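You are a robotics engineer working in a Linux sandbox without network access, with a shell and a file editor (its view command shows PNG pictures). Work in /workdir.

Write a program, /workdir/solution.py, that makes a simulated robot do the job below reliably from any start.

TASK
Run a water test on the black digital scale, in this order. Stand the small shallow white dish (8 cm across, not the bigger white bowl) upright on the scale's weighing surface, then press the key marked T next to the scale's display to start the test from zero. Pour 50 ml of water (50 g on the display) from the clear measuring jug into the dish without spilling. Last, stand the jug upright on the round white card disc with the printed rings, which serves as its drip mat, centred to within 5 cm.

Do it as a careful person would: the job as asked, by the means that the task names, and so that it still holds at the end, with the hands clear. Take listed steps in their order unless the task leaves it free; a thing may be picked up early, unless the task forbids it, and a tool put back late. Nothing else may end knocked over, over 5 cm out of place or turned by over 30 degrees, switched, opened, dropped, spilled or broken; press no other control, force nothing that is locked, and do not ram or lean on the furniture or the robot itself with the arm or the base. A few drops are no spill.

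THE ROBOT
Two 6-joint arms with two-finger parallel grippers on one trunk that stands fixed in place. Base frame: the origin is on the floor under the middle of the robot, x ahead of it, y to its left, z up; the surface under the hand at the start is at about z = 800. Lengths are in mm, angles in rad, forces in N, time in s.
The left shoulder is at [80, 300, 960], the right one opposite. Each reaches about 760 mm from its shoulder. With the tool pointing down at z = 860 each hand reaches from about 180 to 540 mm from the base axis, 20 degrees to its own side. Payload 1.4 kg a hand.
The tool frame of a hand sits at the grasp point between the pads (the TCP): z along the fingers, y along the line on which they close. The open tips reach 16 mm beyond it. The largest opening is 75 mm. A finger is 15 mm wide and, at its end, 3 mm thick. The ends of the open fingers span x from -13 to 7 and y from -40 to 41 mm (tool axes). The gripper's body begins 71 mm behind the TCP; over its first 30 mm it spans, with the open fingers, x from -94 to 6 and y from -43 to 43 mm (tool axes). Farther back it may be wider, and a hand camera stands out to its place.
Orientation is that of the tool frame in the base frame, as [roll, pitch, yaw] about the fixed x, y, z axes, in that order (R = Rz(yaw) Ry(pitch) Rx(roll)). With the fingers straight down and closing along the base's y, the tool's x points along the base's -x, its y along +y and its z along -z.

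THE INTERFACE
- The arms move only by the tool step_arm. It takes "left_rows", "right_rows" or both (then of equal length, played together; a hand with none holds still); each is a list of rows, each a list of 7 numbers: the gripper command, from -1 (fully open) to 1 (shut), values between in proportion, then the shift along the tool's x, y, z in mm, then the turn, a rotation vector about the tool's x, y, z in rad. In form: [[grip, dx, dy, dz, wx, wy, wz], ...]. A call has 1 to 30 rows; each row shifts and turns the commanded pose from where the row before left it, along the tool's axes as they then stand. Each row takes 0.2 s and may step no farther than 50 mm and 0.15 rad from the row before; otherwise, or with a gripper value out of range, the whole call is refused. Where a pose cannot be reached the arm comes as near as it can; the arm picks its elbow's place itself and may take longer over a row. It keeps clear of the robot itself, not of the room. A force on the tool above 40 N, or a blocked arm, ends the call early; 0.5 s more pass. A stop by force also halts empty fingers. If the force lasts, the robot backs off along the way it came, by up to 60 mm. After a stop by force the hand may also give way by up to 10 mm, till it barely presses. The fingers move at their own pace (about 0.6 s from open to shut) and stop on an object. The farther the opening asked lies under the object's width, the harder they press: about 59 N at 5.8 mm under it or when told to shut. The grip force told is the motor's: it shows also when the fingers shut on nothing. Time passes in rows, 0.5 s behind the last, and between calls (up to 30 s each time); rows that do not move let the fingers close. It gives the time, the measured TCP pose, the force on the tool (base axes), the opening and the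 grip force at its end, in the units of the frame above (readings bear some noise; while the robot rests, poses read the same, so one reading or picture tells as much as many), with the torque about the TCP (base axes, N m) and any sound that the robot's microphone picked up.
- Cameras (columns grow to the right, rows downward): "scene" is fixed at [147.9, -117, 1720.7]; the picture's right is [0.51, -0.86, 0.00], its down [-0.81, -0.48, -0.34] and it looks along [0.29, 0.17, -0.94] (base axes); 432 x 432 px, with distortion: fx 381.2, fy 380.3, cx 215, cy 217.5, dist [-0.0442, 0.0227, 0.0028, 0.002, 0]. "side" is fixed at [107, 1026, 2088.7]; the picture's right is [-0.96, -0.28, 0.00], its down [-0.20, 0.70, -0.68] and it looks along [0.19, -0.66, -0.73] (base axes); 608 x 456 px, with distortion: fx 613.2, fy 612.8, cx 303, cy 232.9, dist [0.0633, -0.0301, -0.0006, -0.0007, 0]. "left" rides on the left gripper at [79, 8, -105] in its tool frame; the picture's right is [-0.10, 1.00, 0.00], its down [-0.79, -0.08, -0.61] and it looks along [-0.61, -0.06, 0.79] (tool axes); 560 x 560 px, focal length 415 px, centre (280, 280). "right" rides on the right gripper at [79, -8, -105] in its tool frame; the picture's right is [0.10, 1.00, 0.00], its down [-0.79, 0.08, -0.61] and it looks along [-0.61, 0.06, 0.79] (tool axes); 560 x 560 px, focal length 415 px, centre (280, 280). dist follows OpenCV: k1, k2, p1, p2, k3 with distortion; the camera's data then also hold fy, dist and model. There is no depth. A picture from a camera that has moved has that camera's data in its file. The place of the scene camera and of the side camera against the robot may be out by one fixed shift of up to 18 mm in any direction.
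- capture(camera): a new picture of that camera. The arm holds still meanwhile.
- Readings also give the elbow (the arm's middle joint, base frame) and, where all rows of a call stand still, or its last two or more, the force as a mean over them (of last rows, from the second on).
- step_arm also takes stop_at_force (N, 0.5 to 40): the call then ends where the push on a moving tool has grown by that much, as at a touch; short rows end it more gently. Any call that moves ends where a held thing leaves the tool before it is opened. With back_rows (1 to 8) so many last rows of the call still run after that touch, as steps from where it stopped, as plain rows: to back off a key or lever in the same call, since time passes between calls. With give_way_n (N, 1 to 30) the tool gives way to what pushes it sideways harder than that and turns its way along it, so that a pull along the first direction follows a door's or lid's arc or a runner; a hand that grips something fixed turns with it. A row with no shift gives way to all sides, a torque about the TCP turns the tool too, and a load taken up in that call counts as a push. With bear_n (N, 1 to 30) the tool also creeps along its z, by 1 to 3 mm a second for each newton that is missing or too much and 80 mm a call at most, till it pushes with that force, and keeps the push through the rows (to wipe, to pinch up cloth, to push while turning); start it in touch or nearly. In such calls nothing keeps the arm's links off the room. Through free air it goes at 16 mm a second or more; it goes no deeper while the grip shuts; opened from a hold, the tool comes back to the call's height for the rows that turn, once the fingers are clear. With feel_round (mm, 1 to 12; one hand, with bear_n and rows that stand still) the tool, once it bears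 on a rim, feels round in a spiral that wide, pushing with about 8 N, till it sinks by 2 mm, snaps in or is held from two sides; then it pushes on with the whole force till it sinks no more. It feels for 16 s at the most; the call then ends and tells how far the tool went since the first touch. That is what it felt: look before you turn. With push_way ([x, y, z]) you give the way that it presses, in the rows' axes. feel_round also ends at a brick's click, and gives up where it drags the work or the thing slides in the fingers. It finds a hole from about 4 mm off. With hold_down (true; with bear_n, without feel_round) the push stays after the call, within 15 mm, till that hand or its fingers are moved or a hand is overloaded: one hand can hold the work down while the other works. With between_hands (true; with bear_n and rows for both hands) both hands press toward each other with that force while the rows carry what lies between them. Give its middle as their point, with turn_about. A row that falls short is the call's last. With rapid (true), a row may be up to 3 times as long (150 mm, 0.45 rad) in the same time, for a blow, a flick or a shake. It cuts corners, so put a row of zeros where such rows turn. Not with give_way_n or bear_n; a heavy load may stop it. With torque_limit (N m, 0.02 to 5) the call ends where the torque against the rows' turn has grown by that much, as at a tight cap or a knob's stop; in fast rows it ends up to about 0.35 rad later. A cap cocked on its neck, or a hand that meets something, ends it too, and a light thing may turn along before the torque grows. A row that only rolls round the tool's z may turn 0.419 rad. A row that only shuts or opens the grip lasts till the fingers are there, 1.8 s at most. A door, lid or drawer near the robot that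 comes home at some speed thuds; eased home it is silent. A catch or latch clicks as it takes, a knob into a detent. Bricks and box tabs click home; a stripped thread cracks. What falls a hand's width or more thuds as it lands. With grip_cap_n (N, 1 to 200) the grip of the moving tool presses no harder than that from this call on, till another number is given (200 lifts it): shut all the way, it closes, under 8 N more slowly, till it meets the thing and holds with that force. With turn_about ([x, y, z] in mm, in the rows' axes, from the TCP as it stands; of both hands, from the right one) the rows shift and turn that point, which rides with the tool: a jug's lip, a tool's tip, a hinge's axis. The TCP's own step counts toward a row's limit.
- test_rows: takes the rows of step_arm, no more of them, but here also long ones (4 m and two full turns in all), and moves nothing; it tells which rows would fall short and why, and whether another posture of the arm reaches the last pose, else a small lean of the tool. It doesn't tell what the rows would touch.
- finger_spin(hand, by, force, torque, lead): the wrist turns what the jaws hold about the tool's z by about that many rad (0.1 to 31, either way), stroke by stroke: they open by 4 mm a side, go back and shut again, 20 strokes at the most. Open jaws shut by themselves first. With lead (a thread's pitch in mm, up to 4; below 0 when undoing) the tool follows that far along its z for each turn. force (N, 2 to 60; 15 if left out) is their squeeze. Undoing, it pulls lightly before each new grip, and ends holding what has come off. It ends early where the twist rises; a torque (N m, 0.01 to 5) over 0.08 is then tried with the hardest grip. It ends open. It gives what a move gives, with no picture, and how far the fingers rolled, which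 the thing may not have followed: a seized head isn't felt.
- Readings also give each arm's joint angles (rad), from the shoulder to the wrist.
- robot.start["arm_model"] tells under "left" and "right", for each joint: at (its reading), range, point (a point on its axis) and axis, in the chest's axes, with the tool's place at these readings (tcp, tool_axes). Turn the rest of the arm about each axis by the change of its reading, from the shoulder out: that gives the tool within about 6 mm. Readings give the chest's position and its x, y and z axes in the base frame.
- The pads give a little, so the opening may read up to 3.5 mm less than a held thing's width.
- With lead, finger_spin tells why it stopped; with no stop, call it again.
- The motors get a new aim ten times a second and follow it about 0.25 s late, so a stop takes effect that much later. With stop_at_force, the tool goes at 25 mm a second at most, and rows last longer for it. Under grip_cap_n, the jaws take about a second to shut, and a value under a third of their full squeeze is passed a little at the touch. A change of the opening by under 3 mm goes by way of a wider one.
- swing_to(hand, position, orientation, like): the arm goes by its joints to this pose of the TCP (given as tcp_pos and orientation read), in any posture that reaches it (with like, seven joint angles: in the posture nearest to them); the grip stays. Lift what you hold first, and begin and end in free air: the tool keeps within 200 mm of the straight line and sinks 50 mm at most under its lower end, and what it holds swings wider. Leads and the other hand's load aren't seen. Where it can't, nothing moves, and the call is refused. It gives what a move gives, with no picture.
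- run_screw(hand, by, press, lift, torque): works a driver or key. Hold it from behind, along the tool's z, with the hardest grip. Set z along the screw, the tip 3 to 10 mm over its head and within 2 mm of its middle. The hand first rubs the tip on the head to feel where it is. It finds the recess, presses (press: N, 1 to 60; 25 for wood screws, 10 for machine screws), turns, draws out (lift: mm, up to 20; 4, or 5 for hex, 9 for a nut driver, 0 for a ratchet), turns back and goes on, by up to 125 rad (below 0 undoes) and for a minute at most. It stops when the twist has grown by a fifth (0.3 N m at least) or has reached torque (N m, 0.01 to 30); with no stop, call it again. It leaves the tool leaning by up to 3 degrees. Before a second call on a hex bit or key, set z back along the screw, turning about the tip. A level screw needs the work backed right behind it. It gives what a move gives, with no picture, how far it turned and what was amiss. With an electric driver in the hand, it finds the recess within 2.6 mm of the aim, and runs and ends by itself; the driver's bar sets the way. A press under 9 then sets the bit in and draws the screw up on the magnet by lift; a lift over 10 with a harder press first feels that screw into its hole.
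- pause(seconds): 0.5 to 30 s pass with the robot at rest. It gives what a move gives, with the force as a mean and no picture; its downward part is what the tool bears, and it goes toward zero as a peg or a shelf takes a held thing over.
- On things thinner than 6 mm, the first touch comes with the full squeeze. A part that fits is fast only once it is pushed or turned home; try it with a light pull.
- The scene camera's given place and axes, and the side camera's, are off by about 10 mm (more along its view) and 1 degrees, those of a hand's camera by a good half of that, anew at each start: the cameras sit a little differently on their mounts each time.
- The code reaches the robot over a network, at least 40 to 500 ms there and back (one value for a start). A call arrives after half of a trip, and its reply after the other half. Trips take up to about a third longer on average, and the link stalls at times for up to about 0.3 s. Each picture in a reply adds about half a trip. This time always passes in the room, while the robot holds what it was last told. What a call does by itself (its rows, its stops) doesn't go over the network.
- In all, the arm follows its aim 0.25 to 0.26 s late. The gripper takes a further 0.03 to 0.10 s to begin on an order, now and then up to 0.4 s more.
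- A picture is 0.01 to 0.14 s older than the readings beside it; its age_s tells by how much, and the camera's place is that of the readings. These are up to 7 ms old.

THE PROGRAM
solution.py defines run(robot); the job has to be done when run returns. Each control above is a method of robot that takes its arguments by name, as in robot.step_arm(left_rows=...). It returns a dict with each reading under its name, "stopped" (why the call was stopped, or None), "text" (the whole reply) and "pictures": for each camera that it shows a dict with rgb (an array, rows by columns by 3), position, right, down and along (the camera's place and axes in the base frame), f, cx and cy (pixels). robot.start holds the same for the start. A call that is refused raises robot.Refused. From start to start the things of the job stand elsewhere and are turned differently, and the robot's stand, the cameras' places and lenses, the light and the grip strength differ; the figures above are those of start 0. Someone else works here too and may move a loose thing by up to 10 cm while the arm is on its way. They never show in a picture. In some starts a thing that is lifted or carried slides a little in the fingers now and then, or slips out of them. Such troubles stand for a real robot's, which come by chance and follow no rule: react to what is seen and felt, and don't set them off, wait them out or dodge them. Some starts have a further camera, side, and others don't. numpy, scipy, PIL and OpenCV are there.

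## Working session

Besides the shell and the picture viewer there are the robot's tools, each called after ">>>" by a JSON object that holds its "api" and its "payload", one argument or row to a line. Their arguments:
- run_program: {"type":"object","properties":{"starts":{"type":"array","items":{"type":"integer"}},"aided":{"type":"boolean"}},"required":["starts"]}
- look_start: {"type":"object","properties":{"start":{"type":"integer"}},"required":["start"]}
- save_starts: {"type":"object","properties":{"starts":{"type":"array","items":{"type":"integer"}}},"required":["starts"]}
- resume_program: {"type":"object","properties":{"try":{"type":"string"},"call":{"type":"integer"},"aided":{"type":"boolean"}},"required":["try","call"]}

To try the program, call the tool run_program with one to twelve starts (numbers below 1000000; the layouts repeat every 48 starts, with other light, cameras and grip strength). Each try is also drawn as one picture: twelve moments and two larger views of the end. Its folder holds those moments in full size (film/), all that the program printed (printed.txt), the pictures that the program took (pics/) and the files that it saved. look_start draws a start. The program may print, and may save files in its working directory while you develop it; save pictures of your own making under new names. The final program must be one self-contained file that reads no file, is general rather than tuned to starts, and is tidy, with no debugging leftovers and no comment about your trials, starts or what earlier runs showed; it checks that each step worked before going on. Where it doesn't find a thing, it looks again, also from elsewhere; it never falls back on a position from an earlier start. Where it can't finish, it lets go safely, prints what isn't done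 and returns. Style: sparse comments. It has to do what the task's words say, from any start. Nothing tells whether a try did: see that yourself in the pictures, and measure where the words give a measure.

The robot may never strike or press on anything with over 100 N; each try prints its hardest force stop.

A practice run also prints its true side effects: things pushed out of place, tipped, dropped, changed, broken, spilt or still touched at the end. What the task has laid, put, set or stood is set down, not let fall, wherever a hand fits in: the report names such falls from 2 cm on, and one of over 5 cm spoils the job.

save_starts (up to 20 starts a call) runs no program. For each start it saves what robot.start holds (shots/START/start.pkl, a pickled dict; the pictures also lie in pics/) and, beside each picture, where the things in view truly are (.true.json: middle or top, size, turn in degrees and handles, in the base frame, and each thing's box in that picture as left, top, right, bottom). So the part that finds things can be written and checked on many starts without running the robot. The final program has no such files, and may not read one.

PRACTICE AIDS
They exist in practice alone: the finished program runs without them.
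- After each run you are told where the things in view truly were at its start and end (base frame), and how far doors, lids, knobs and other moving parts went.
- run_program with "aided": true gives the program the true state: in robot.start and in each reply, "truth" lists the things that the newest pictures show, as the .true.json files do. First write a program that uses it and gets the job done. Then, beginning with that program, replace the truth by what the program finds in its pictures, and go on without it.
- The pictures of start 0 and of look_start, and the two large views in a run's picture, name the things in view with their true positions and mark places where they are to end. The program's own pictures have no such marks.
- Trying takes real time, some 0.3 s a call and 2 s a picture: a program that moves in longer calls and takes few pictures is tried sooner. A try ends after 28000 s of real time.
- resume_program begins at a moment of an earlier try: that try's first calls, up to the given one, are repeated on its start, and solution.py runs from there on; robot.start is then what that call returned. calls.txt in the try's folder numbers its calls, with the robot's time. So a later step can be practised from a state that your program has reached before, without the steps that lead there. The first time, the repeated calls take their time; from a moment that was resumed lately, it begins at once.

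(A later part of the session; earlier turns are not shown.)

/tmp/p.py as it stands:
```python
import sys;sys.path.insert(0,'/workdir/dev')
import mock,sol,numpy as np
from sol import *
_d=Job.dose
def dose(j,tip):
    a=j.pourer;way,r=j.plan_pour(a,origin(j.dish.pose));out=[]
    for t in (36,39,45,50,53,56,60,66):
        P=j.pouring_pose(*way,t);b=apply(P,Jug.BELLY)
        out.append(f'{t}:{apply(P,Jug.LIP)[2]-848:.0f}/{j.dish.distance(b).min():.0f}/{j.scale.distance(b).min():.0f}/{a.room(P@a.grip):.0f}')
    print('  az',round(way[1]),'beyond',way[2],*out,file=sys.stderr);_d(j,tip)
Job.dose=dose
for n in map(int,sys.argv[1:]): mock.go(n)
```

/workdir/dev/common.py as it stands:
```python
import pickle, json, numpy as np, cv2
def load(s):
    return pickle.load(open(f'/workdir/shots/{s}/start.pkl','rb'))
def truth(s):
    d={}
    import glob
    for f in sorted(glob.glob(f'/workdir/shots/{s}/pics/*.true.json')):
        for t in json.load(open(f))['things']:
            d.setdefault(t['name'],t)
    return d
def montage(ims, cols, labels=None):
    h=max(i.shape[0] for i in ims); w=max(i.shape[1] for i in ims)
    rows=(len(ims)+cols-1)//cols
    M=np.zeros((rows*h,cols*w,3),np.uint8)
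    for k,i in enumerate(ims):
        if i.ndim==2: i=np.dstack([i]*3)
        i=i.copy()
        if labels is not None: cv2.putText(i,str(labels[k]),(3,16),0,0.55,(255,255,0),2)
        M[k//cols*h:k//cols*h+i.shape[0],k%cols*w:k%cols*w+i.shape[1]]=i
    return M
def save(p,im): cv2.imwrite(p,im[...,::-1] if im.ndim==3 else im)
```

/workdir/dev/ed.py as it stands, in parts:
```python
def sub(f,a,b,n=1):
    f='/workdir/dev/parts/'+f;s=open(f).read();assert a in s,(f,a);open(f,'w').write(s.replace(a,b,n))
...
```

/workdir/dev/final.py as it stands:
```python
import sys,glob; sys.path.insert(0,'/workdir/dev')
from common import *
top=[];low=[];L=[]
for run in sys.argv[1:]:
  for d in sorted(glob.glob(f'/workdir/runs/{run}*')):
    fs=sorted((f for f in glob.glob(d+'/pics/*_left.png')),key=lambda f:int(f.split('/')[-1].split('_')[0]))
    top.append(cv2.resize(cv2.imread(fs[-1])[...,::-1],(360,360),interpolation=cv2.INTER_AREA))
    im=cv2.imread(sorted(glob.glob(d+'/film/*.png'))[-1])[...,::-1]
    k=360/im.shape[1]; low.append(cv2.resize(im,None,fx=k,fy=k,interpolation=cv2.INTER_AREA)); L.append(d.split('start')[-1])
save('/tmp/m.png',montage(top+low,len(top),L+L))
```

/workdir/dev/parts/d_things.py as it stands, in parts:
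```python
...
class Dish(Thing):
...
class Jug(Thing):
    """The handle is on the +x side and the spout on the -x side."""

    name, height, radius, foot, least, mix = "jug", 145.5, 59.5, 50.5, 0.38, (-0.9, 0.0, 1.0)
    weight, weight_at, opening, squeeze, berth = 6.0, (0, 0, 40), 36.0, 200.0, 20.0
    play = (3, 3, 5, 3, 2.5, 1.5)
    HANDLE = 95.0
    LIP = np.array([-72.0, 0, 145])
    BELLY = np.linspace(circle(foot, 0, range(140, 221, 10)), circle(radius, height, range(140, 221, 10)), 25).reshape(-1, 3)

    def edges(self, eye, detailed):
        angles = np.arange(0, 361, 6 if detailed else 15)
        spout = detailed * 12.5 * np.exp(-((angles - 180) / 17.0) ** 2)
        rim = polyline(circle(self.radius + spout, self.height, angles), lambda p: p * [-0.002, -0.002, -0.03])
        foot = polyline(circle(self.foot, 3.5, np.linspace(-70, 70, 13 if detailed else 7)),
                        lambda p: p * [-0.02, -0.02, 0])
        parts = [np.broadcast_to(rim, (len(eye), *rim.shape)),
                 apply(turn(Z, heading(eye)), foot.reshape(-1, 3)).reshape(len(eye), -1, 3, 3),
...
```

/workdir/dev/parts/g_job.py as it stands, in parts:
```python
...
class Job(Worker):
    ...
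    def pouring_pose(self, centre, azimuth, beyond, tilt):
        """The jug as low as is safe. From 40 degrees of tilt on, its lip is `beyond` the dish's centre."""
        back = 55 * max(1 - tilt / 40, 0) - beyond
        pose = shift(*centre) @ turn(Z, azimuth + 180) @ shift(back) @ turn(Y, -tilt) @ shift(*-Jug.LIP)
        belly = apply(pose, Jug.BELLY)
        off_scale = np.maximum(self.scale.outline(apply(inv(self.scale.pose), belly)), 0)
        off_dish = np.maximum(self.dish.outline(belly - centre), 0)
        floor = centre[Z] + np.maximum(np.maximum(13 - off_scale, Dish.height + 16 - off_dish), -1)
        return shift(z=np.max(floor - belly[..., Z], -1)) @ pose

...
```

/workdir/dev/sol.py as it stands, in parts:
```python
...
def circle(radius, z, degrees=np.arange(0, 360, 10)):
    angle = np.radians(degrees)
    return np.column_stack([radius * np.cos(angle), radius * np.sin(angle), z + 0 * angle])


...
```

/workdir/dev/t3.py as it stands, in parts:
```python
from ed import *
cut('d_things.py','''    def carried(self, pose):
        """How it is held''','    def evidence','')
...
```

```bash
cd /workdir/dev && python3 - <<'E'
from ed import *
sub('g_job.py','np.maximum(13 - off_scale, Dish.height + 16 - off_dish), -1)','np.maximum(14 - off_scale, Dish.height + 17 - off_dish), 0)')
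sub('d_things.py','''    BELLY = np.linspace(circle(foot, 0, range(140, 221, 10)), circle(radius, height, range(140, 221, 10)), 25).reshape(-1, 3)
''','''    BELLY = np.vstack(np.linspace(circle(foot, 0)[14:23], circle(radius, height)[14:23], 25))  # under the spout
''')
E
sh build.sh; (python3 /tmp/p.py $(seq 0 23) > /tmp/a.txt 2>/tmp/a2.txt & python3 /tmp/p.py $(seq 24 47) > /tmp/b.txt 2>/tmp/b2.txt; wait); cat /tmp/a.txt /tmp/b.txt | awk '{printf "%s %s %s sh%s %s%s%s ",$1,$2,$3,$5,$11,$12,($13=="off"?"":$13); for(i=12;i<=NF;i++) if($i~/^(room|lag|jug|arms|heldclut):/) printf "%s ",$i; print ""}' > /tmp/c.txt; cat /tmp/a2.txt /tmp/b2.txt | awk '{print $2,$4,$9,$10}' | paste /tmp/c.txt -
```

```text
0 done r sh0 [-0.0.] room:3rel arms:171pou lag:-44car heldclut:38car jug:12dos 	65 16.0 53:43/16/11/15 56:36/14/13/14
1 done r sh1 [-18.-18.] room:1rel arms:177tra lag:-44car heldclut:138car jug:15pou 	68 16.0 53:40/14/21/15 56:36/14/24/14
2 done r sh2 [0.0.] room:4pre arms:178pou lag:-43car heldclut:26car jug:11dos 	70 16.0 53:40/14/12/15 56:36/14/15/14
3 done r sh1 [0.0.] room:-2rel arms:192pou lag:-44car heldclut:29car jug:11dos 	72 16.0 53:40/14/13/20 56:36/14/16/19
4 done r sh2 [-0.0.] room:3rel arms:171pou lag:-44car heldclut:19car jug:12dos 	65 16.0 53:43/16/11/15 56:36/14/13/14
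5 done r sh0 [-12.-6.] room:5 arms:180pou lag:-44car heldclut:18car jug:12car 	74 16.0 53:40/14/17/15 56:36/14/20/14
6 done r sh1 [-0.0.] room:3rel arms:171pou lag:-44car heldclut:26car jug:12dos 	65 16.0 53:43/16/11/15 56:36/14/13/14
7 done r sh1 [-19.-11.] room:1rel arms:186gra lag:-44car heldclut:47car jug:11dos 	59 16.0 53:40/14/12/15 56:36/14/15/14
8 done r sh0 [0.0.] room:4pre arms:178pou lag:-43car heldclut:27car jug:11dos 	70 16.0 53:40/14/12/15 56:36/14/15/14
9 done r sh0 [0.0.] room:5 arms:178pou lag:-43car heldclut:109car jug:11dos 	70 16.0 53:40/14/12/15 56:36/14/15/14
10 done r sh0 [-0.0.] room:3rel arms:171pou lag:-44car heldclut:22car jug:12dos 	65 16.0 53:43/16/11/15 56:36/14/13/14
11 done r sh1 [0.0.] room:5 arms:178pou lag:-43car heldclut:24car jug:11dos 	70 16.0 53:40/14/12/15 56:36/14/15/14
12 done r sh1 [-0.0.] room:3rel arms:171pou lag:-44car heldclut:37car jug:12dos 	65 16.0 53:43/16/11/15 56:36/14/13/14
13 done l sh2 [-1.0.] room:2rel arms:183gra lag:-43car heldclut:14car jug:12car 	-53 16.0 53:52/24/13/15 56:45/22/13/14
14 done r sh2 [-0.0.] room:3 arms:171pou lag:-44car heldclut:36car jug:12dos 	65 16.0 53:43/16/11/15 56:36/14/13/14
15 done l sh2 [-0.0.] room:3rel arms:176tra lag:-44car heldclut:17car jug:14car 	-57 16.0 53:48/21/11/22 56:40/18/11/21
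16 done l sh2 [-0.0.] room:3rel arms:178gra lag:-44car heldclut:17car jug:14car 	-57 16.0 53:48/21/11/22 56:40/18/11/21
17 done r sh1 [-1.1.] room:2rel arms:180pou lag:-44car heldclut:33car jug:12car 	62 16.0 53:45/18/11/20 56:37/15/12/19
18 done r sh1 [-19.-11.] room:1rel arms:197gra lag:-44car heldclut:118car jug:11dos 	59 16.0 53:40/14/12/15 56:36/14/15/14
19 done r sh1 [0.0.] room:-2rel arms:188gra lag:-44car heldclut:14car jug:11dos 	72 16.0 53:40/14/13/20 56:36/14/16/19
20 done r sh2 [-0.0.] room:3rel arms:171pou lag:-44car heldclut:28car jug:12dos 	65 16.0 53:43/16/11/15 56:36/14/13/14
21 done r sh1 [-0.0.] room:3rel arms:171pou lag:-44car heldclut:38car jug:12dos 	65 16.0 53:43/16/11/15 56:36/14/13/14
22 done l sh2 [-1.0.] room:2rel arms:181gra lag:-43car heldclut:19car jug:12car 	-53 16.0 53:52/24/13/15 56:45/22/13/14
23 done l sh2 [-0.0.] room:4pre arms:174tra lag:-43car heldclut:23car jug:13car 	-47 16.0 53:54/26/14/17 56:47/23/13/16
24 done r sh2 [-0.0.] room:3rel arms:171pou lag:-44car heldclut:29car jug:12dos 	65 16.0 53:43/16/11/15 56:36/14/13/14
25 done r sh0 [-18.-18.] room:1rel arms:177tra lag:-44car heldclut:31car jug:15pou 	68 16.0 53:40/14/21/15 56:36/14/24/14
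26 done r sh1 [-0.0.] room:3rel arms:171pou lag:-44car heldclut:86car jug:12dos 	65 16.0 53:43/16/11/15 56:36/14/13/14
27 done r sh1 [0.0.] room:4tra arms:172tra lag:-43car heldclut:32car jug:10pou 	78 16.0 53:40/14/15/20 56:36/14/18/18
28 done r sh2 [-0.0.] room:3gra arms:171pou lag:-44car heldclut:31car jug:12dos 	65 16.0 53:43/16/11/15 56:36/14/13/14
29 done r sh1 [-0.0.] room:3rel arms:171pou lag:-44car heldclut:27car jug:12dos 	65 16.0 53:43/16/11/15 56:36/14/13/14
30 done r sh0 [0.0.] room:5 arms:178pou lag:-43car heldclut:18car jug:11dos 	70 16.0 53:40/14/12/15 56:36/14/15/14
31 done r sh0 [-18.-18.] room:1rel arms:177tra lag:-44car heldclut:29car jug:15pou 	68 16.0 53:40/14/21/15 56:36/14/24/14
32 done r sh0 [-0.0.] room:3rel arms:164gra lag:-44car heldclut:17car jug:12dos 	65 16.0 53:43/16/11/15 56:36/14/13/14
33 done r sh1 [-12.-6.] room:4pre arms:180pou lag:-44car heldclut:19car jug:12car 	74 16.0 53:40/14/17/15 56:36/14/20/14
34 done r sh1 [-0.0.] room:3rel arms:171pou lag:-44car heldclut:35car jug:12dos 	65 16.0 53:43/16/11/15 56:36/14/13/14
35 done r sh2 [-0.0.] room:3rel arms:171pou lag:-44car heldclut:47car jug:12dos 	65 16.0 53:43/16/11/15 56:36/14/13/14
36 done r sh0 [0.0.] room:-2rel arms:188gra lag:-44car heldclut:20car jug:11dos 	72 16.0 53:40/14/13/20 56:36/14/16/19
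37 done r sh2 [-18.-18.] room:1rel arms:177gra lag:-44car heldclut:141car jug:14car 	68 16.0 53:40/14/21/15 56:36/14/24/14
38 done r sh1 [-18.-18.] room:1rel arms:175gra lag:-44car heldclut:27car jug:15pou 	68 16.0 53:40/14/21/15 56:36/14/24/14
39 done l sh3 [-19.1.] room:1rel arms:173gra lag:-47car heldclut:37car jug:11car 	-51 16.0 53:53/25/14/16 56:45/22/13/13
40 done r sh2 [0.0.] room:-2rel arms:172gra lag:-44car heldclut:111car jug:11dos 	72 16.0 53:40/14/13/20 56:36/14/16/19
41 done r sh2 [0.0.] room:5 arms:178pou lag:-43car heldclut:18car jug:11dos 	70 16.0 53:40/14/12/15 56:36/14/15/14
42 done r sh1 [-12.-6.] room:4pre arms:180pou lag:-44car heldclut:110car jug:12car 	74 16.0 53:40/14/17/15 56:36/14/20/14
43 done r sh1 [0.0.] room:5 arms:178pou lag:-43car heldclut:20car jug:11dos 	70 16.0 53:40/14/12/15 56:36/14/15/14
44 done r sh1 [-0.0.] room:3rel arms:171pou lag:-44car heldclut:33car jug:12dos 	65 16.0 53:43/16/11/15 56:36/14/13/14
45 done r sh1 [-12.-6.] room:5 arms:180pou lag:-44car heldclut:24car jug:12car 	74 16.0 53:40/14/17/15 56:36/14/20/14
46 done r sh1 [-1.1.] room:2rel arms:180pou lag:-44car heldclut:47car jug:12car 	62 16.0 53:45/18/11/20 56:37/15/12/19
47 done r sh1 [-19.-11.] room:1rel arms:196gra lag:-44car heldclut:30car jug:11dos 	59 16.0 53:40/14/12/15 56:36/14/15/14
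```

```bash
cd /workdir && cp dev/sol.py solution.py && python3 -m pyflakes solution.py 2>&1 | head; awk 'length>120' solution.py | wc -l
```

```text
python3.13: No module named pyflakes
0
```

>>> {"api": "run_program", "payload": {
  "starts": [5005,5024,5031,5065]
}}

```text
start 5005: the program ran to its end; ended at 425 s after 319 calls; force stops 0; side effects: none; picture: runs/069_start5005/film.png
truly, at the start (base frame, mm): dip dish middle [464.0, 293.0, 815.0], turned 136.0 degrees; kitchen scale pan top [708.0, 90.0, 818.0], turned -90.0 degrees; kitchen scale tare button middle [604.0, 35.0, 819.0], slid to -0.0 (shut 0.0, open 2.0); measuring jug middle [579.0, -193.0, 872.0], turned 82.0 degrees; braiding disc middle [705.0, -295.0, 801.0], turned -120.0 degrees; spray bottle middle [455.0, 575.0, 935.0], turned -180.0 degrees; gift box lid middle [695.0, 305.0, 824.0], turned -86.0 degrees; gift box middle [695.0, 305.0, 815.0], turned -86.0 degrees; spray bottle trigger middle [492.0, 575.0, 1025.0], turned to -0.0 degrees (shut 0.0, open 20.0); kitchen scale middle [690.0, 90.0, 809.0], turned -90.0 degrees; steel bench block middle [695.0, -520.0, 810.0], turned -85.0 degrees; chasing hammer middle [423.0, -747.0, 812.0], turned 88.0 degrees; copper wire reel middle [790.0, 335.0, 810.0], turned -90.0 degrees; order card middle [535.0, -685.0, 800.0], turned -87.0 degrees; copper blank middle [765.0, -525.0, 801.0], turned -90.0 degrees; rubber stamp middle [690.0, -630.0, 839.0], turned -10.0 degrees
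truly, at the end (base frame, mm): dip dish middle [704.0, 89.0, 833.0], turned 105.0 degrees; kitchen scale pan top [708.0, 90.0, 818.0], turned -90.0 degrees; kitchen scale tare button middle [604.0, 35.0, 819.0], slid to -0.0 (shut 0.0, open 2.0); measuring jug middle [702.0, -308.0, 874.0], turned -69.0 degrees; braiding disc middle [705.0, -295.0, 801.0], turned -120.0 degrees; spray bottle trigger middle [492.0, 575.0, 1025.0], turned to -0.0 degrees (shut 0.0, open 20.0); spray bottle middle [455.0, 575.0, 935.0], turned -180.0 degrees
truly, parts that move: kitchen scale tare button slides from 0 (shut) to 2 (open) mm: -0 at the start, -0 to 0.3 on the way, -0 at the end; spray bottle trigger turns from 0 (shut) to 20 (open) degrees: -0 at the start, -0 to -0 on the way, -0 at the end; tweezer leg turns from 0 (shut) to 8 (open) degrees: -0 at the start, -0 to -0 on the way, -0 at the end; head pin bag zip turns from 0 (shut) to 80 (open) degrees: -0 at the start, -0 to -0 on the way, -0 at the end; amber bracelet first link turns from 0 (shut) to 100 (open) degrees: -0 at the start, -0 to -0 on the way, -0 at the end; amber bracelet second link turns from 0 (shut) to 100 (open) degrees: -0 at the start, -0 to -0 on the way, -0 at the end; eye pin bag zip turns from 0 (shut) to 80 (open) degrees: -0 at the start, -0 to -0 on the way, -0 at the end; dark bracelet last link turns from 0 (shut) to 100 (open) degrees: -0 at the start, -0 to -0 on the way, -0 at the end
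the display shows 50 g
done

start 5024: the program ran to its end; ended at 377 s after 223 calls; force stops 0; side effects: none; picture: runs/069_start5024/film.png
truly, at the start (base frame, mm): dip dish middle [407.0, 242.0, 815.0], turned 108.0 degrees; kitchen scale pan top [658.0, 40.0, 818.0], turned -90.0 degrees; kitchen scale tare button middle [554.0, -15.0, 819.0], slid to -0.0 (shut 0.0, open 2.0); measuring jug middle [462.0, -330.0, 872.0], turned -156.0 degrees; braiding disc middle [607.0, -180.0, 801.0], turned -165.0 degrees; spray bottle middle [405.0, 525.0, 935.0], turned -180.0 degrees; gift box lid middle [645.0, 255.0, 824.0], turned -86.0 degrees; gift box middle [645.0, 255.0, 815.0], turned -86.0 degrees; sponge middle [515.0, 525.0, 816.0]; spray bottle trigger middle [442.0, 525.0, 1025.0], turned to -0.0 degrees (shut 0.0, open 20.0); silver bangle middle [645.0, 430.0, 804.0], turned -90.0 degrees; resin pendant middle [713.0, 373.0, 803.0], turned -30.0 degrees; copper wire reel middle [740.0, 285.0, 810.0], turned -90.0 degrees; silver ring middle [715.0, 430.0, 803.0], turned -90.0 degrees; kitchen scale middle [640.0, 40.0, 809.0], turned -90.0 degrees
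truly, at the end (base frame, mm): dip dish middle [658.0, 40.0, 833.0], turned 82.0 degrees; kitchen scale pan top [658.0, 40.0, 818.0], turned -90.0 degrees; kitchen scale tare button middle [554.0, -15.0, 819.0], slid to -0.0 (shut 0.0, open 2.0); measuring jug middle [604.0, -186.0, 874.0], turned -116.0 degrees; braiding disc middle [607.0, -180.0, 801.0], turned -165.0 degrees; spray bottle trigger middle [442.0, 525.0, 1025.0], turned to -0.0 degrees (shut 0.0, open 20.0); spray bottle middle [405.0, 525.0, 935.0], turned -180.0 degrees
truly, parts that move: kitchen scale tare button slides from 0 (shut) to 2 (open) mm: -0 at the start, -0 to 1.7 on the way, -0 at the end; spray bottle trigger turns from 0 (shut) to 20 (open) degrees: -0 at the start, -0 to -0 on the way, -0 at the end; eye pin bag zip turns from 0 (shut) to 80 (open) degrees: -0 at the start, -0 to -0 on the way, -0 at the end; tweezer leg turns from 0 (shut) to 8 (open) degrees: -0 at the start, -0 to -0 on the way, -0 at the end; head pin bag zip turns from 0 (shut) to 80 (open) degrees: -0 at the start, -0 to -0 on the way, -0 at the end; dark bracelet last link turns from 0 (shut) to 100 (open) degrees: -0 at the start, -0 to -0 on the way, -0 at the end; green bag zip turns from 0 (shut) to 80 (open) degrees: -0 at the start, -0 to -0 on the way, -0 at the end
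the left arm was stopped: stopped in row 19 (left hand): the held thing left the tool; the commanded pose is now the measured one
the display shows 50 g
done

start 5031: the program ran to its end; ended at 726 s after 390 calls; force stops 0; side effects: none; picture: runs/069_start5031/film.png
truly, at the start (base frame, mm): dip dish middle [476.0, 328.0, 815.0], turned -134.0 degrees; kitchen scale pan top [758.0, 140.0, 818.0], turned -90.0 degrees; kitchen scale tare button middle [654.0, 85.0, 819.0], slid to -0.0 (shut 0.0, open 2.0); measuring jug middle [492.0, -189.0, 872.0], turned -167.0 degrees; braiding disc middle [777.0, -80.0, 801.0], turned 13.0 degrees; spray bottle middle [505.0, 625.0, 935.0], turned -180.0 degrees; sponge middle [615.0, 625.0, 816.0]; chasing hammer middle [473.0, -697.0, 812.0], turned 88.0 degrees; order card middle [585.0, -635.0, 800.0], turned -87.0 degrees
truly, at the end (base frame, mm): dip dish middle [743.0, 145.0, 833.0], turned -168.0 degrees; kitchen scale pan top [758.0, 140.0, 818.0], turned -90.0 degrees; kitchen scale tare button middle [654.0, 85.0, 819.0], slid to -0.0 (shut 0.0, open 2.0); measuring jug middle [744.0, -103.0, 874.0], turned -87.0 degrees; braiding disc middle [777.0, -80.0, 801.0], turned 13.0 degrees
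truly, parts that move: kitchen scale tare button slides from 0 (shut) to 2 (open) mm: -0 at the start, -0 to 2 on the way, -0 at the end; tweezer leg turns from 0 (shut) to 8 (open) degrees: -0 at the start, -0 to -0 on the way, -0 at the end; head pin bag zip turns from 0 (shut) to 80 (open) degrees: -0 at the start, -0 to -0 on the way, -0 at the end; amber bracelet first link turns from 0 (shut) to 100 (open) degrees: -0 at the start, -0 to -0 on the way, -0 at the end; spray bottle trigger turns from 0 (shut) to 20 (open) degrees: -0 at the start, -0 to -0 on the way, -0 at the end; dark bracelet last link turns from 0 (shut) to 100 (open) degrees: -0 at the start, -0 to -0 on the way, -0 at the end; green bag zip turns from 0 (shut) to 80 (open) degrees: -0 at the start, -0 to -0 on the way, -0 at the end
the display shows 50 g
done

start 5065: the program ran to its end; ended at 301 s after 191 calls; force stops 0; side effects: none; picture: runs/069_start5065/film.png
truly, at the start (base frame, mm): dip dish middle [477.0, 291.0, 815.0], turned -83.0 degrees; kitchen scale pan top [658.0, 90.0, 818.0], turned -90.0 degrees; kitchen scale tare button middle [554.0, 35.0, 819.0], slid to -0.0 (shut 0.0, open 2.0); measuring jug middle [440.0, -305.0, 872.0], turned -27.0 degrees; braiding disc middle [644.0, -197.0, 801.0], turned 12.0 degrees; gift box lid middle [645.0, 305.0, 824.0], turned -86.0 degrees; gift box middle [645.0, 305.0, 815.0], turned -86.0 degrees; spray bottle middle [405.0, 575.0, 935.0], turned -180.0 degrees; sponge middle [515.0, 575.0, 816.0]; spray bottle trigger middle [442.0, 575.0, 1025.0], turned to -0.0 degrees (shut 0.0, open 20.0); silver bangle middle [645.0, 480.0, 804.0], turned -90.0 degrees; kitchen scale middle [640.0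, 90.0, 809.0], turned -90.0 degrees; crimp bead packet middle [795.0, -96.0, 802.0], turned -90.0 degrees; eye pin bag middle [818.0, -158.0, 801.0], turned -90.0 degrees; resin pendant middle [713.0, 423.0, 803.0], turned -30.0 degrees; bead bowl middle [795.0, -360.0, 826.0], turned -90.0 degrees
truly, at the end (base frame, mm): dip dish middle [636.0, 84.0, 833.0], turned -109.0 degrees; kitchen scale pan top [658.0, 90.0, 818.0], turned -90.0 degrees; kitchen scale tare button middle [554.0, 35.0, 819.0], slid to -0.0 (shut 0.0, open 2.0); measuring jug middle [639.0, -205.0, 874.0], turned -109.0 degrees; braiding disc middle [644.0, -197.0, 801.0], turned 12.0 degrees; spray bottle trigger middle [442.0, 575.0, 1025.0], turned to -0.0 degrees (shut 0.0, open 20.0); spray bottle middle [405.0, 575.0, 935.0], turned -180.0 degrees
truly, parts that move: kitchen scale tare button slides from 0 (shut) to 2 (open) mm: -0 at the start, -0 to 0.9 on the way, -0 at the end; spray bottle trigger turns from 0 (shut) to 20 (open) degrees: -0 at the start, -0 to -0 on the way, -0 at the end; eye pin bag zip turns from 0 (shut) to 80 (open) degrees: -0 at the start, -0 to -0 on the way, -0 at the end; dark bracelet last link turns from 0 (shut) to 100 (open) degrees: -0 at the start, -0 to -0 on the way, -0 at the end; tweezer leg turns from 0 (shut) to 8 (open) degrees: -0 at the start, -0 to -0 on the way, -0 at the end; head pin bag zip turns from 0 (shut) to 80 (open) degrees: -0 at the start, -0 to -0 on the way, -0 at the end; green bag zip turns from 0 (shut) to 80 (open) degrees: -0 at the start, -0 to -0 on the way, -0 at the end; amber bracelet first link turns from 0 (shut) to 100 (open) degrees: -0 at the start, -0 to -0 on the way, -0 at the end
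the display shows 50 g
done
```

```bash
cd /workdir && python3 dev/final.py 069
```

```text
(no output)
```

View /tmp/m.png

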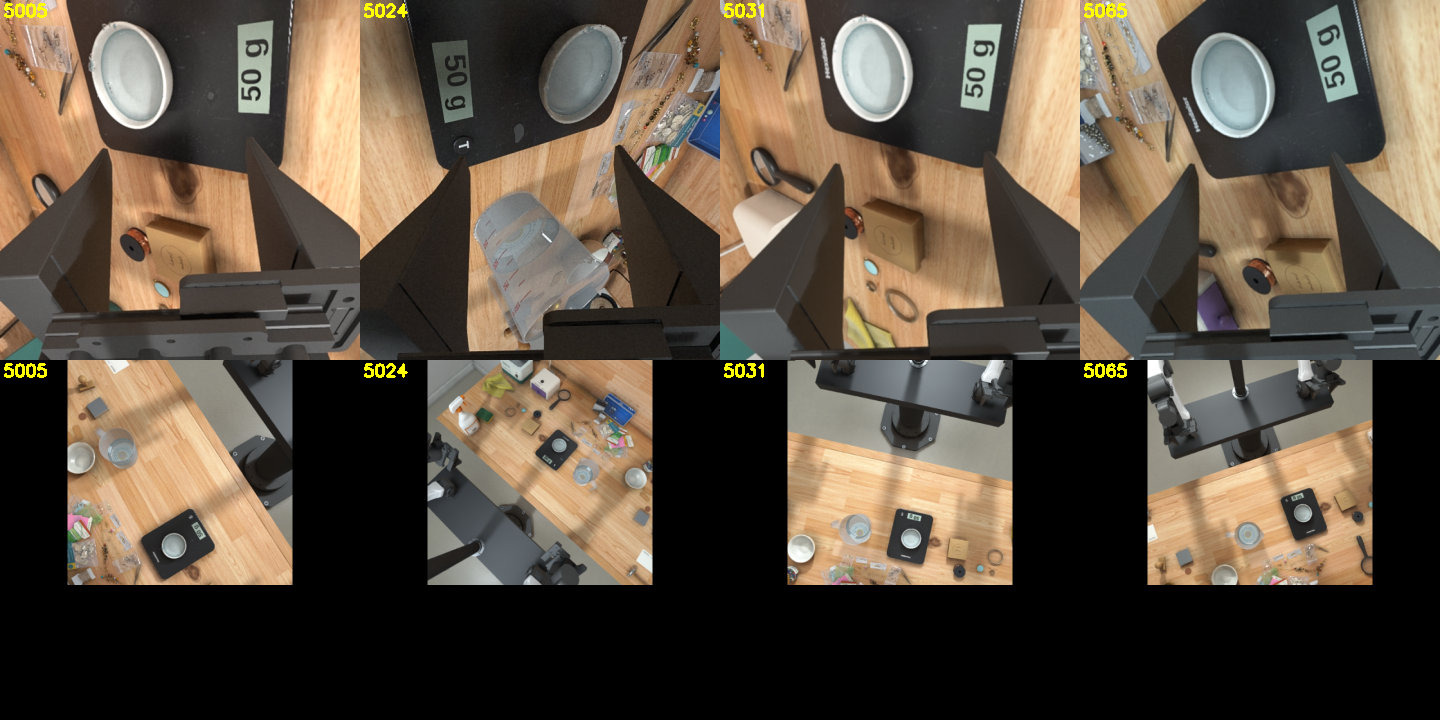

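>>> {"api": "run_program", "payload": {
  "starts": [5103,5142,5187,5236]
}}

```text
start 5103: the program ran to its end; ended at 348 s after 219 calls; force stops 0; side effects: none; picture: runs/070_start5103/film.png
truly, at the start (base frame, mm): dip dish middle [445.0, 392.0, 815.0], turned -148.0 degrees; kitchen scale pan top [658.0, 140.0, 818.0], turned -90.0 degrees; kitchen scale tare button middle [554.0, 85.0, 819.0], slid to -0.0 (shut 0.0, open 2.0); measuring jug middle [421.0, -184.0, 872.0], turned 52.0 degrees; braiding disc middle [649.0, -150.0, 801.0], turned 151.0 degrees; spray bottle middle [405.0, 625.0, 935.0], turned -180.0 degrees; steel bench block middle [645.0, -470.0, 810.0], turned -85.0 degrees; spray bottle trigger middle [442.0, 625.0, 1025.0], turned to -0.0 degrees (shut 0.0, open 20.0); copper blank middle [715.0, -475.0, 801.0], turned -90.0 degrees; bead bowl middle [795.0, -310.0, 826.0], turned -90.0 degrees; leather tag middle [762.0, -424.0, 801.0], turned -96.0 degrees; sponge middle [515.0, 625.0, 816.0]; rubber stamp middle [640.0, -580.0, 839.0], turned -10.0 degrees; leather tag middle [800.0, -420.0, 801.0], turned -82.0 degrees; order card middle [485.0, -635.0, 800.0], turned -87.0 degrees; chasing hammer middle [373.0, -697.0, 812.0], turned 88.0 degrees
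truly, at the end (base frame, mm): dip dish middle [633.0, 129.0, 833.0], turned 162.0 degrees; kitchen scale pan top [658.0, 140.0, 818.0], turned -90.0 degrees; kitchen scale tare button middle [554.0, 85.0, 819.0], slid to -0.0 (shut 0.0, open 2.0); measuring jug middle [641.0, -154.0, 874.0], turned -104.0 degrees; braiding disc middle [649.0, -150.0, 801.0], turned 151.0 degrees; spray bottle trigger middle [442.0, 625.0, 1025.0], turned to -0.0 degrees (shut 0.0, open 20.0); spray bottle middle [405.0, 625.0, 935.0], turned -180.0 degrees
truly, parts that move: kitchen scale tare button slides from 0 (shut) to 2 (open) mm: -0 at the start, -0 to 1.3 on the way, -0 at the end; spray bottle trigger turns from 0 (shut) to 20 (open) degrees: -0 at the start, -0 to -0 on the way, -0 at the end; tweezer leg turns from 0 (shut) to 8 (open) degrees: -0 at the start, -0 to -0 on the way, -0 at the end; head pin bag zip turns from 0 (shut) to 80 (open) degrees: -0 at the start, -0 to -0 on the way, -0 at the end; amber bracelet first link turns from 0 (shut) to 100 (open) degrees: -0 at the start, -0 to -0 on the way, -0 at the end; amber bracelet second link turns from 0 (shut) to 100 (open) degrees: -0 at the start, -0 to -0 on the way, -0 at the end; dark bracelet last link turns from 0 (shut) to 100 (open) degrees: -0 at the start, -0 to -0 on the way, -0 at the end; eye pin bag zip turns from 0 (shut) to 80 (open) degrees: -0 at the start, -0 to -0 on the way, -0 at the end
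the display shows 51 g
done

start 5142: the program ran to its end; ended at 336 s after 273 calls; force stops 0; side effects: none; picture: runs/070_start5142/film.png
truly, at the start (base frame, mm): dip dish middle [427.0, 280.0, 815.0], turned 72.0 degrees; kitchen scale pan top [658.0, 40.0, 818.0], turned -90.0 degrees; kitchen scale tare button middle [554.0, -15.0, 819.0], slid to -0.0 (shut 0.0, open 2.0); measuring jug middle [559.0, -350.0, 872.0], turned -19.0 degrees; braiding disc middle [721.0, -276.0, 801.0], turned 85.0 degrees; spray bottle middle [405.0, 525.0, 935.0], turned -180.0 degrees; gift box lid middle [645.0, 255.0, 824.0], turned -86.0 degrees; gift box middle [645.0, 255.0, 815.0], turned -86.0 degrees; sponge middle [515.0, 525.0, 816.0]; spray bottle trigger middle [442.0, 525.0, 1025.0], turned to -0.0 degrees (shut 0.0, open 20.0); silver bangle middle [645.0, 430.0, 804.0], turned -90.0 degrees; resin pendant middle [713.0, 373.0, 803.0], turned -30.0 degrees; copper wire reel middle [740.0, 285.0, 810.0], turned -90.0 degrees; silver ring middle [715.0, 430.0, 803.0], turned -90.0 degrees; kitchen scale middle [640.0, 40.0, 809.0], turned -90.0 degrees; steel bench block middle [645.0, -570.0, 810.0], turned -85.0 degrees
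truly, at the end (base frame, mm): dip dish middle [657.0, 33.0, 833.0], turned 38.0 degrees; kitchen scale pan top [658.0, 40.0, 818.0], turned -90.0 degrees; kitchen scale tare button middle [554.0, -15.0, 819.0], slid to -0.0 (shut 0.0, open 2.0); measuring jug middle [720.0, -282.0, 874.0], turned -114.0 degrees; braiding disc middle [721.0, -276.0, 801.0], turned 85.0 degrees; spray bottle trigger middle [442.0, 525.0, 1025.0], turned to -0.0 degrees (shut 0.0, open 20.0); spray bottle middle [405.0, 525.0, 935.0], turned -180.0 degrees
truly, parts that move: kitchen scale tare button slides from 0 (shut) to 2 (open) mm: -0 at the start, -0 to 1.2 on the way, -0 at the end; spray bottle trigger turns from 0 (shut) to 20 (open) degrees: -0 at the start, -0 to -0 on the way, -0 at the end; eye pin bag zip turns from 0 (shut) to 80 (open) degrees: -0 at the start, -0 to -0 on the way, -0 at the end; tweezer leg turns from 0 (shut) to 8 (open) degrees: -0 at the start, -0 to -0 on the way, -0 at the end; amber bracelet second link turns from 0 (shut) to 100 (open) degrees: -0 at the start, -0 to -0 on the way, -0 at the end; dark bracelet last link turns from 0 (shut) to 100 (open) degrees: -0 at the start, -0 to -0 on the way, -0 at the end; green bag zip turns from 0 (shut) to 80 (open) degrees: -0 at the start, -0 to -0 on the way, -0 at the end; press lever turns from -60 (shut) to 2 (open) degrees: -60 at the start, -60 to -60 on the way, -60 at the end
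the display shows 50 g
done

start 5187: the program ran to its end; ended at 350 s after 234 calls; force stops 0; side effects: none; picture: runs/070_start5187/film.png
truly, at the start (base frame, mm): dip dish middle [462.0, 248.0, 815.0], turned -167.0 degrees; kitchen scale pan top [608.0, 40.0, 818.0], turned -90.0 degrees; kitchen scale tare button middle [504.0, -15.0, 819.0], slid to -0.0 (shut 0.0, open 2.0); measuring jug middle [356.0, -132.0, 872.0], turned -98.0 degrees; braiding disc middle [496.0, -250.0, 801.0], turned -31.0 degrees; gift box lid middle [595.0, 255.0, 824.0], turned -86.0 degrees; gift box middle [595.0, 255.0, 815.0], turned -86.0 degrees; spray bottle middle [355.0, 525.0, 935.0], turned -180.0 degrees; sponge middle [465.0, 525.0, 816.0]; silver bangle middle [595.0, 430.0, 804.0], turned -90.0 degrees; resin pendant middle [663.0, 373.0, 803.0], turned -30.0 degrees; copper wire reel middle [690.0, 285.0, 810.0], turned -90.0 degrees; silver ring middle [665.0, 430.0, 803.0], turned -90.0 degrees; kitchen scale middle [590.0, 40.0, 809.0], turned -90.0 degrees; bead bowl middle [745.0, -410.0, 826.0], turned -90.0 degrees; eye pin bag middle [768.0, -208.0, 801.0], turned -90.0 degrees
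truly, at the end (base frame, mm): dip dish middle [607.0, 41.0, 833.0], turned -171.0 degrees; kitchen scale pan top [608.0, 40.0, 818.0], turned -90.0 degrees; kitchen scale tare button middle [504.0, -15.0, 819.0], slid to -0.0 (shut 0.0, open 2.0); measuring jug middle [493.0, -256.0, 874.0], turned -81.0 degrees; braiding disc middle [496.0, -250.0, 801.0], turned -31.0 degrees; spray bottle middle [355.0, 525.0, 935.0], turned -180.0 degrees; sponge middle [465.0, 525.0, 816.0]
truly, parts that move: kitchen scale tare button slides from 0 (shut) to 2 (open) mm: -0 at the start, -0 to 1.3 on the way, -0 at the end; eye pin bag zip turns from 0 (shut) to 80 (open) degrees: -0 at the start, -0 to -0 on the way, -0 at the end; green bag zip turns from 0 (shut) to 80 (open) degrees: -0 at the start, -0 to -0 on the way, -0 at the end; spray bottle trigger turns from 0 (shut) to 20 (open) degrees: -0 at the start, -0 to -0 on the way, -0 at the end; tweezer leg turns from 0 (shut) to 8 (open) degrees: -0 at the start, -0 to -0 on the way, -0 at the end; dark bracelet last link turns from 0 (shut) to 100 (open) degrees: -0 at the start, -0 to -0 on the way, -0 at the end; earring hook turns from 0 (shut) to 80 (open) degrees: 0 at the start, 0 to 0 on the way, 0 at the end; head pin bag zip turns from 0 (shut) to 80 (open) degrees: -0 at the start, -0 to -0 on the way, -0 at the end
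the dish is not where it was
the display shows 49 g
done

start 5236: the program ran to its end; ended at 377 s after 290 calls; force stops 0; side effects: none; picture: runs/070_start5236/film.png
truly, at the start (base frame, mm): dip dish middle [442.0, 139.0, 815.0], turned 120.0 degrees; kitchen scale pan top [658.0, 40.0, 818.0], turned -90.0 degrees; kitchen scale tare button middle [554.0, -15.0, 819.0], slid to -0.0 (shut 0.0, open 2.0); measuring jug middle [415.0, -113.0, 872.0], turned 113.0 degrees; braiding disc middle [622.0, -121.0, 801.0], turned -90.0 degrees; spray bottle middle [405.0, 525.0, 935.0], turned -180.0 degrees; gift box lid middle [645.0, 255.0, 824.0], turned -86.0 degrees; gift box middle [645.0, 255.0, 815.0], turned -86.0 degrees; sponge middle [515.0, 525.0, 816.0]; spray bottle trigger middle [442.0, 525.0, 1025.0], turned to -0.0 degrees (shut 0.0, open 20.0); silver bangle middle [645.0, 430.0, 804.0], turned -90.0 degrees; resin pendant middle [713.0, 373.0, 803.0], turned -30.0 degrees; copper wire reel middle [740.0, 285.0, 810.0], turned -90.0 degrees; silver ring middle [715.0, 430.0, 803.0], turned -90.0 degrees; kitchen scale middle [640.0, 40.0, 809.0], turned -90.0 degrees; steel bench block middle [645.0, -570.0, 810.0], turned -85.0 degrees
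truly, at the end (base frame, mm): dip dish middle [665.0, 43.0, 833.0], turned 105.0 degrees; kitchen scale pan top [658.0, 40.0, 818.0], turned -90.0 degrees; kitchen scale tare button middle [554.0, -15.0, 819.0], slid to -0.0 (shut 0.0, open 2.0); measuring jug middle [618.0, -134.0, 874.0], turned -111.0 degrees; braiding disc middle [622.0, -121.0, 801.0], turned -90.0 degrees; spray bottle trigger middle [442.0, 525.0, 1025.0], turned to -0.0 degrees (shut 0.0, open 20.0); spray bottle middle [405.0, 525.0, 935.0], turned -180.0 degrees
truly, parts that move: kitchen scale tare button slides from 0 (shut) to 2 (open) mm: -0 at the start, -0 to 0.9 on the way, -0 at the end; spray bottle trigger turns from 0 (shut) to 20 (open) degrees: -0 at the start, -0 to -0 on the way, -0 at the end; tweezer leg turns from 0 (shut) to 8 (open) degrees: -0 at the start, -0 to -0 on the way, -0 at the end; head pin bag zip turns from 0 (shut) to 80 (open) degrees: -0 at the start, -0 to -0 on the way, -0 at the end; amber bracelet first link turns from 0 (shut) to 100 (open) degrees: -0 at the start, -0 to -0 on the way, -0 at the end; dark bracelet last link turns from 0 (shut) to 100 (open) degrees: -0 at the start, -0 to -0 on the way, -0 at the end; green bag zip turns from 0 (shut) to 80 (open) degrees: -0 at the start, -0 to -0 on the way, -0 at the end; eye pin bag zip turns from 0 (shut) to 80 (open) degrees: -0 at the start, -0 to -0 on the way, -0 at the end
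the display shows 50 g
done
```

```bash
cd /workdir && cp dev/sol.py dev/good_070.py; python3 dev/final.py 070
```

```text
(no output)
```

View /tmp/m.png

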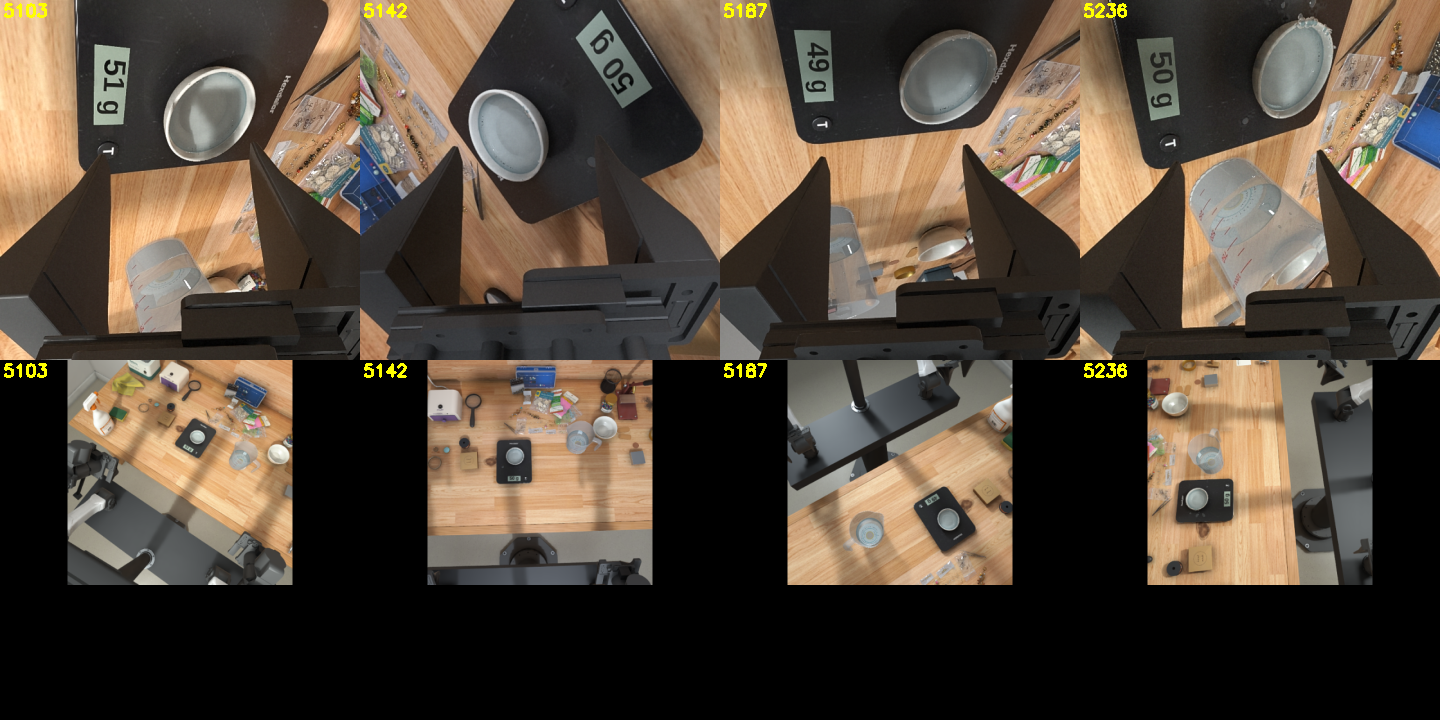

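```bash
cd /workdir && cat dev/pourpics.py; ls runs/070_start5236/pics | tail -70 | tr '\n' ' '; ls runs/070_start5236 runs/070_start5236/film; grep -n . runs/070_start5236/calls.txt | sed -n '175,260p' | cut -d: -f2 | awk '{printf "%s:%s:%s ",$1,$2,substr($4,1,1)}'
```

```text
import sys,glob; sys.path.insert(0,'/workdir/dev')
from common import *
d=glob.glob(f'/workdir/runs/{sys.argv[1]}')[0]
fs=sorted(glob.glob(d+'/pics/*.png'),key=lambda f:int(f.split('/')[-1].split('_')[0]))
if len(sys.argv)==2:
    print(' '.join(f.split('/')[-1][:5] for f in fs))
else:
    x0,y0,x1,y1=map(int,sys.argv[2].split(','))
    ns=sys.argv[3].split(',')
    fs=[f for f in fs if f.split('/')[-1][:3] in ns]
    ims=[cv2.resize(cv2.imread(f)[y0:y1,x0:x1,::-1],None,fx=280/(x1-x0),fy=280/(x1-x0),interpolation=cv2.INTER_CUBIC) for f in fs]
    save('/tmp/m.png',montage(ims,6,[f.split('/')[-1][:5] for f in fs]))
270_left.json 270_left.png 271_left.json 271_left.png 272_left.json 272_left.png 274_left.json 274_left.png 275_left.json 275_left.png 276_left.json 276_left.png 277_left.json 277_left.png 278_left.json 278_left.png 279_left.json 279_left.png 280_left.json 280_left.png 281_left.json 281_left.png 282_left.json 282_left.png 283_left.json 283_left.png 284_left.json 284_left.png 285_left.json 285_left.png 286_left.json 286_left.png 287_left.json 287_left.png 288_left.json 288_left.png 289_left.json 289_left.png 290_left.json 290_left.png 291_left.json 291_left.png 292_left.json 292_left.png 293_left.json 293_left.png 294_left.json 294_left.png 295_left.json 295_left.png 296_left.json 296_left.png 299_left.json 299_left.png 300_left.json 300_left.png 301_left.json 301_left.png 310_right.json 310_right.png 313_right.json 313_right.png 318_left.json 318_left.png 319_left.json 319_left.png 320_left.json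 320_left.png 321_left.json 321_left.png runs/070_start5236:
calls.txt
film
film.png
pics
printed.txt
solution.py

runs/070_start5236/film:
00_0s.png
01_18s.png
02_38s.png
03_57s.png
04_105s.png
05_127s.png
06_158s.png
07_192s.png
08_231s.png
09_272s.png
10_325s.png
11_377s.png
175:292.3:s 176:296.1:s 177:300.4:s 178:301.4:s 179:301.4:c 180:308.5:s 181:308.6:c 182:310.5:s 183:311.2:s 184:311.3:c 185:311.6:c 186:312.9:s 187:313.7:s 188:313.7:c 189:314.6:s 190:314.6:c 191:315.4:s 192:315.5:c 193:316.3:s 194:316.4:c 195:317.2:s 196:317.3:c 197:318.1:s 198:318.1:c 199:319.0:s 200:319.0:c 201:319.9:s 202:319.9:c 203:320.8:s 204:320.8:c 205:321.6:s 206:321.7:c 207:322.5:s 208:322.6:c 209:323.4:s 210:323.4:c 211:323.5:c 212:323.6:c 213:323.8:c 214:323.9:c 215:324.0:c 216:324.1:c 217:324.2:c 218:324.4:c 219:324.5:c 220:324.6:c 221:324.8:c 222:324.9:c 223:325.0:c 224:325.2:c 225:325.3:c 226:325.4:c 227:325.6:c 228:326.4:s 229:326.5:c 230:326.6:c 231:326.7:c 232:326.9:c 233:327.0:c 234:327.1:c 235:327.2:c 236:327.4:c 237:327.5:c 238:327.6:c 239:327.7:c 240:327.9:c 241:328.0:c 242:328.1:c 243:328.9:s 244:328.9:c 245:329.1:c 246:329.2:c 247:329.3:c 248:329.4:c 249:329.5:c 250:329.6:c 251:329.8:c 252:329.9:c 253:330.0:c 254:330.1:c 255:330.3:c 256:330.4:c 257:330.6:c 258:330.8:c 259:330.9:c 260:331.0:c 
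```

```bash
cd /workdir && cat > dev/pp.py <<'E'
"dish close-ups during the pour of an unaided run"
import sys,glob,json; sys.path.insert(0,'/workdir/dev')
from common import *
import itertools
ims=[];L=[];N=int(sys.argv[1])
for run in sys.argv[2:]:
  for d in sorted(glob.glob(f'/workdir/runs/{run}*')):
    fs=sorted(glob.glob(d+'/pics/*.png'),key=lambda f:int(f.split('/')[-1].split('_')[0]))
    key=lambda f:(f.split('_')[-1],tuple(np.round(np.array(json.load(open(f[:-4]+'.json')).get('position',[0,0,0]))/30)))
    g=max((list(v) for k,v in itertools.groupby(fs,key)),key=len)
    I=np.array([cv2.imread(f)[...,::-1] for f in g])
    lum=cv2.GaussianBlur(np.float32(I[0].min(-1)),(0,0),12)-cv2.GaussianBlur(np.float32(I[0].max(-1)),(0,0),50)
    lum[330:]=-999
    y,x=np.unravel_index(np.argmax(lum),lum.shape);y=np.clip(y,100,460);x=np.clip(x,100,460)
    for i in np.linspace(len(g)*.2,len(g)-1,N).round().astype(int):
        ims.append(cv2.resize(I[i,y-100:y+100,x-100:x+100],(230,230),interpolation=cv2.INTER_CUBIC));L.append(d.split('start')[-1]+':'+g[i].split('/')[-1][:3])
save('/tmp/m.png',montage(ims,8,L))
E
python3 dev/pp.py 24 070_start5236
```

```text
(no output)
```

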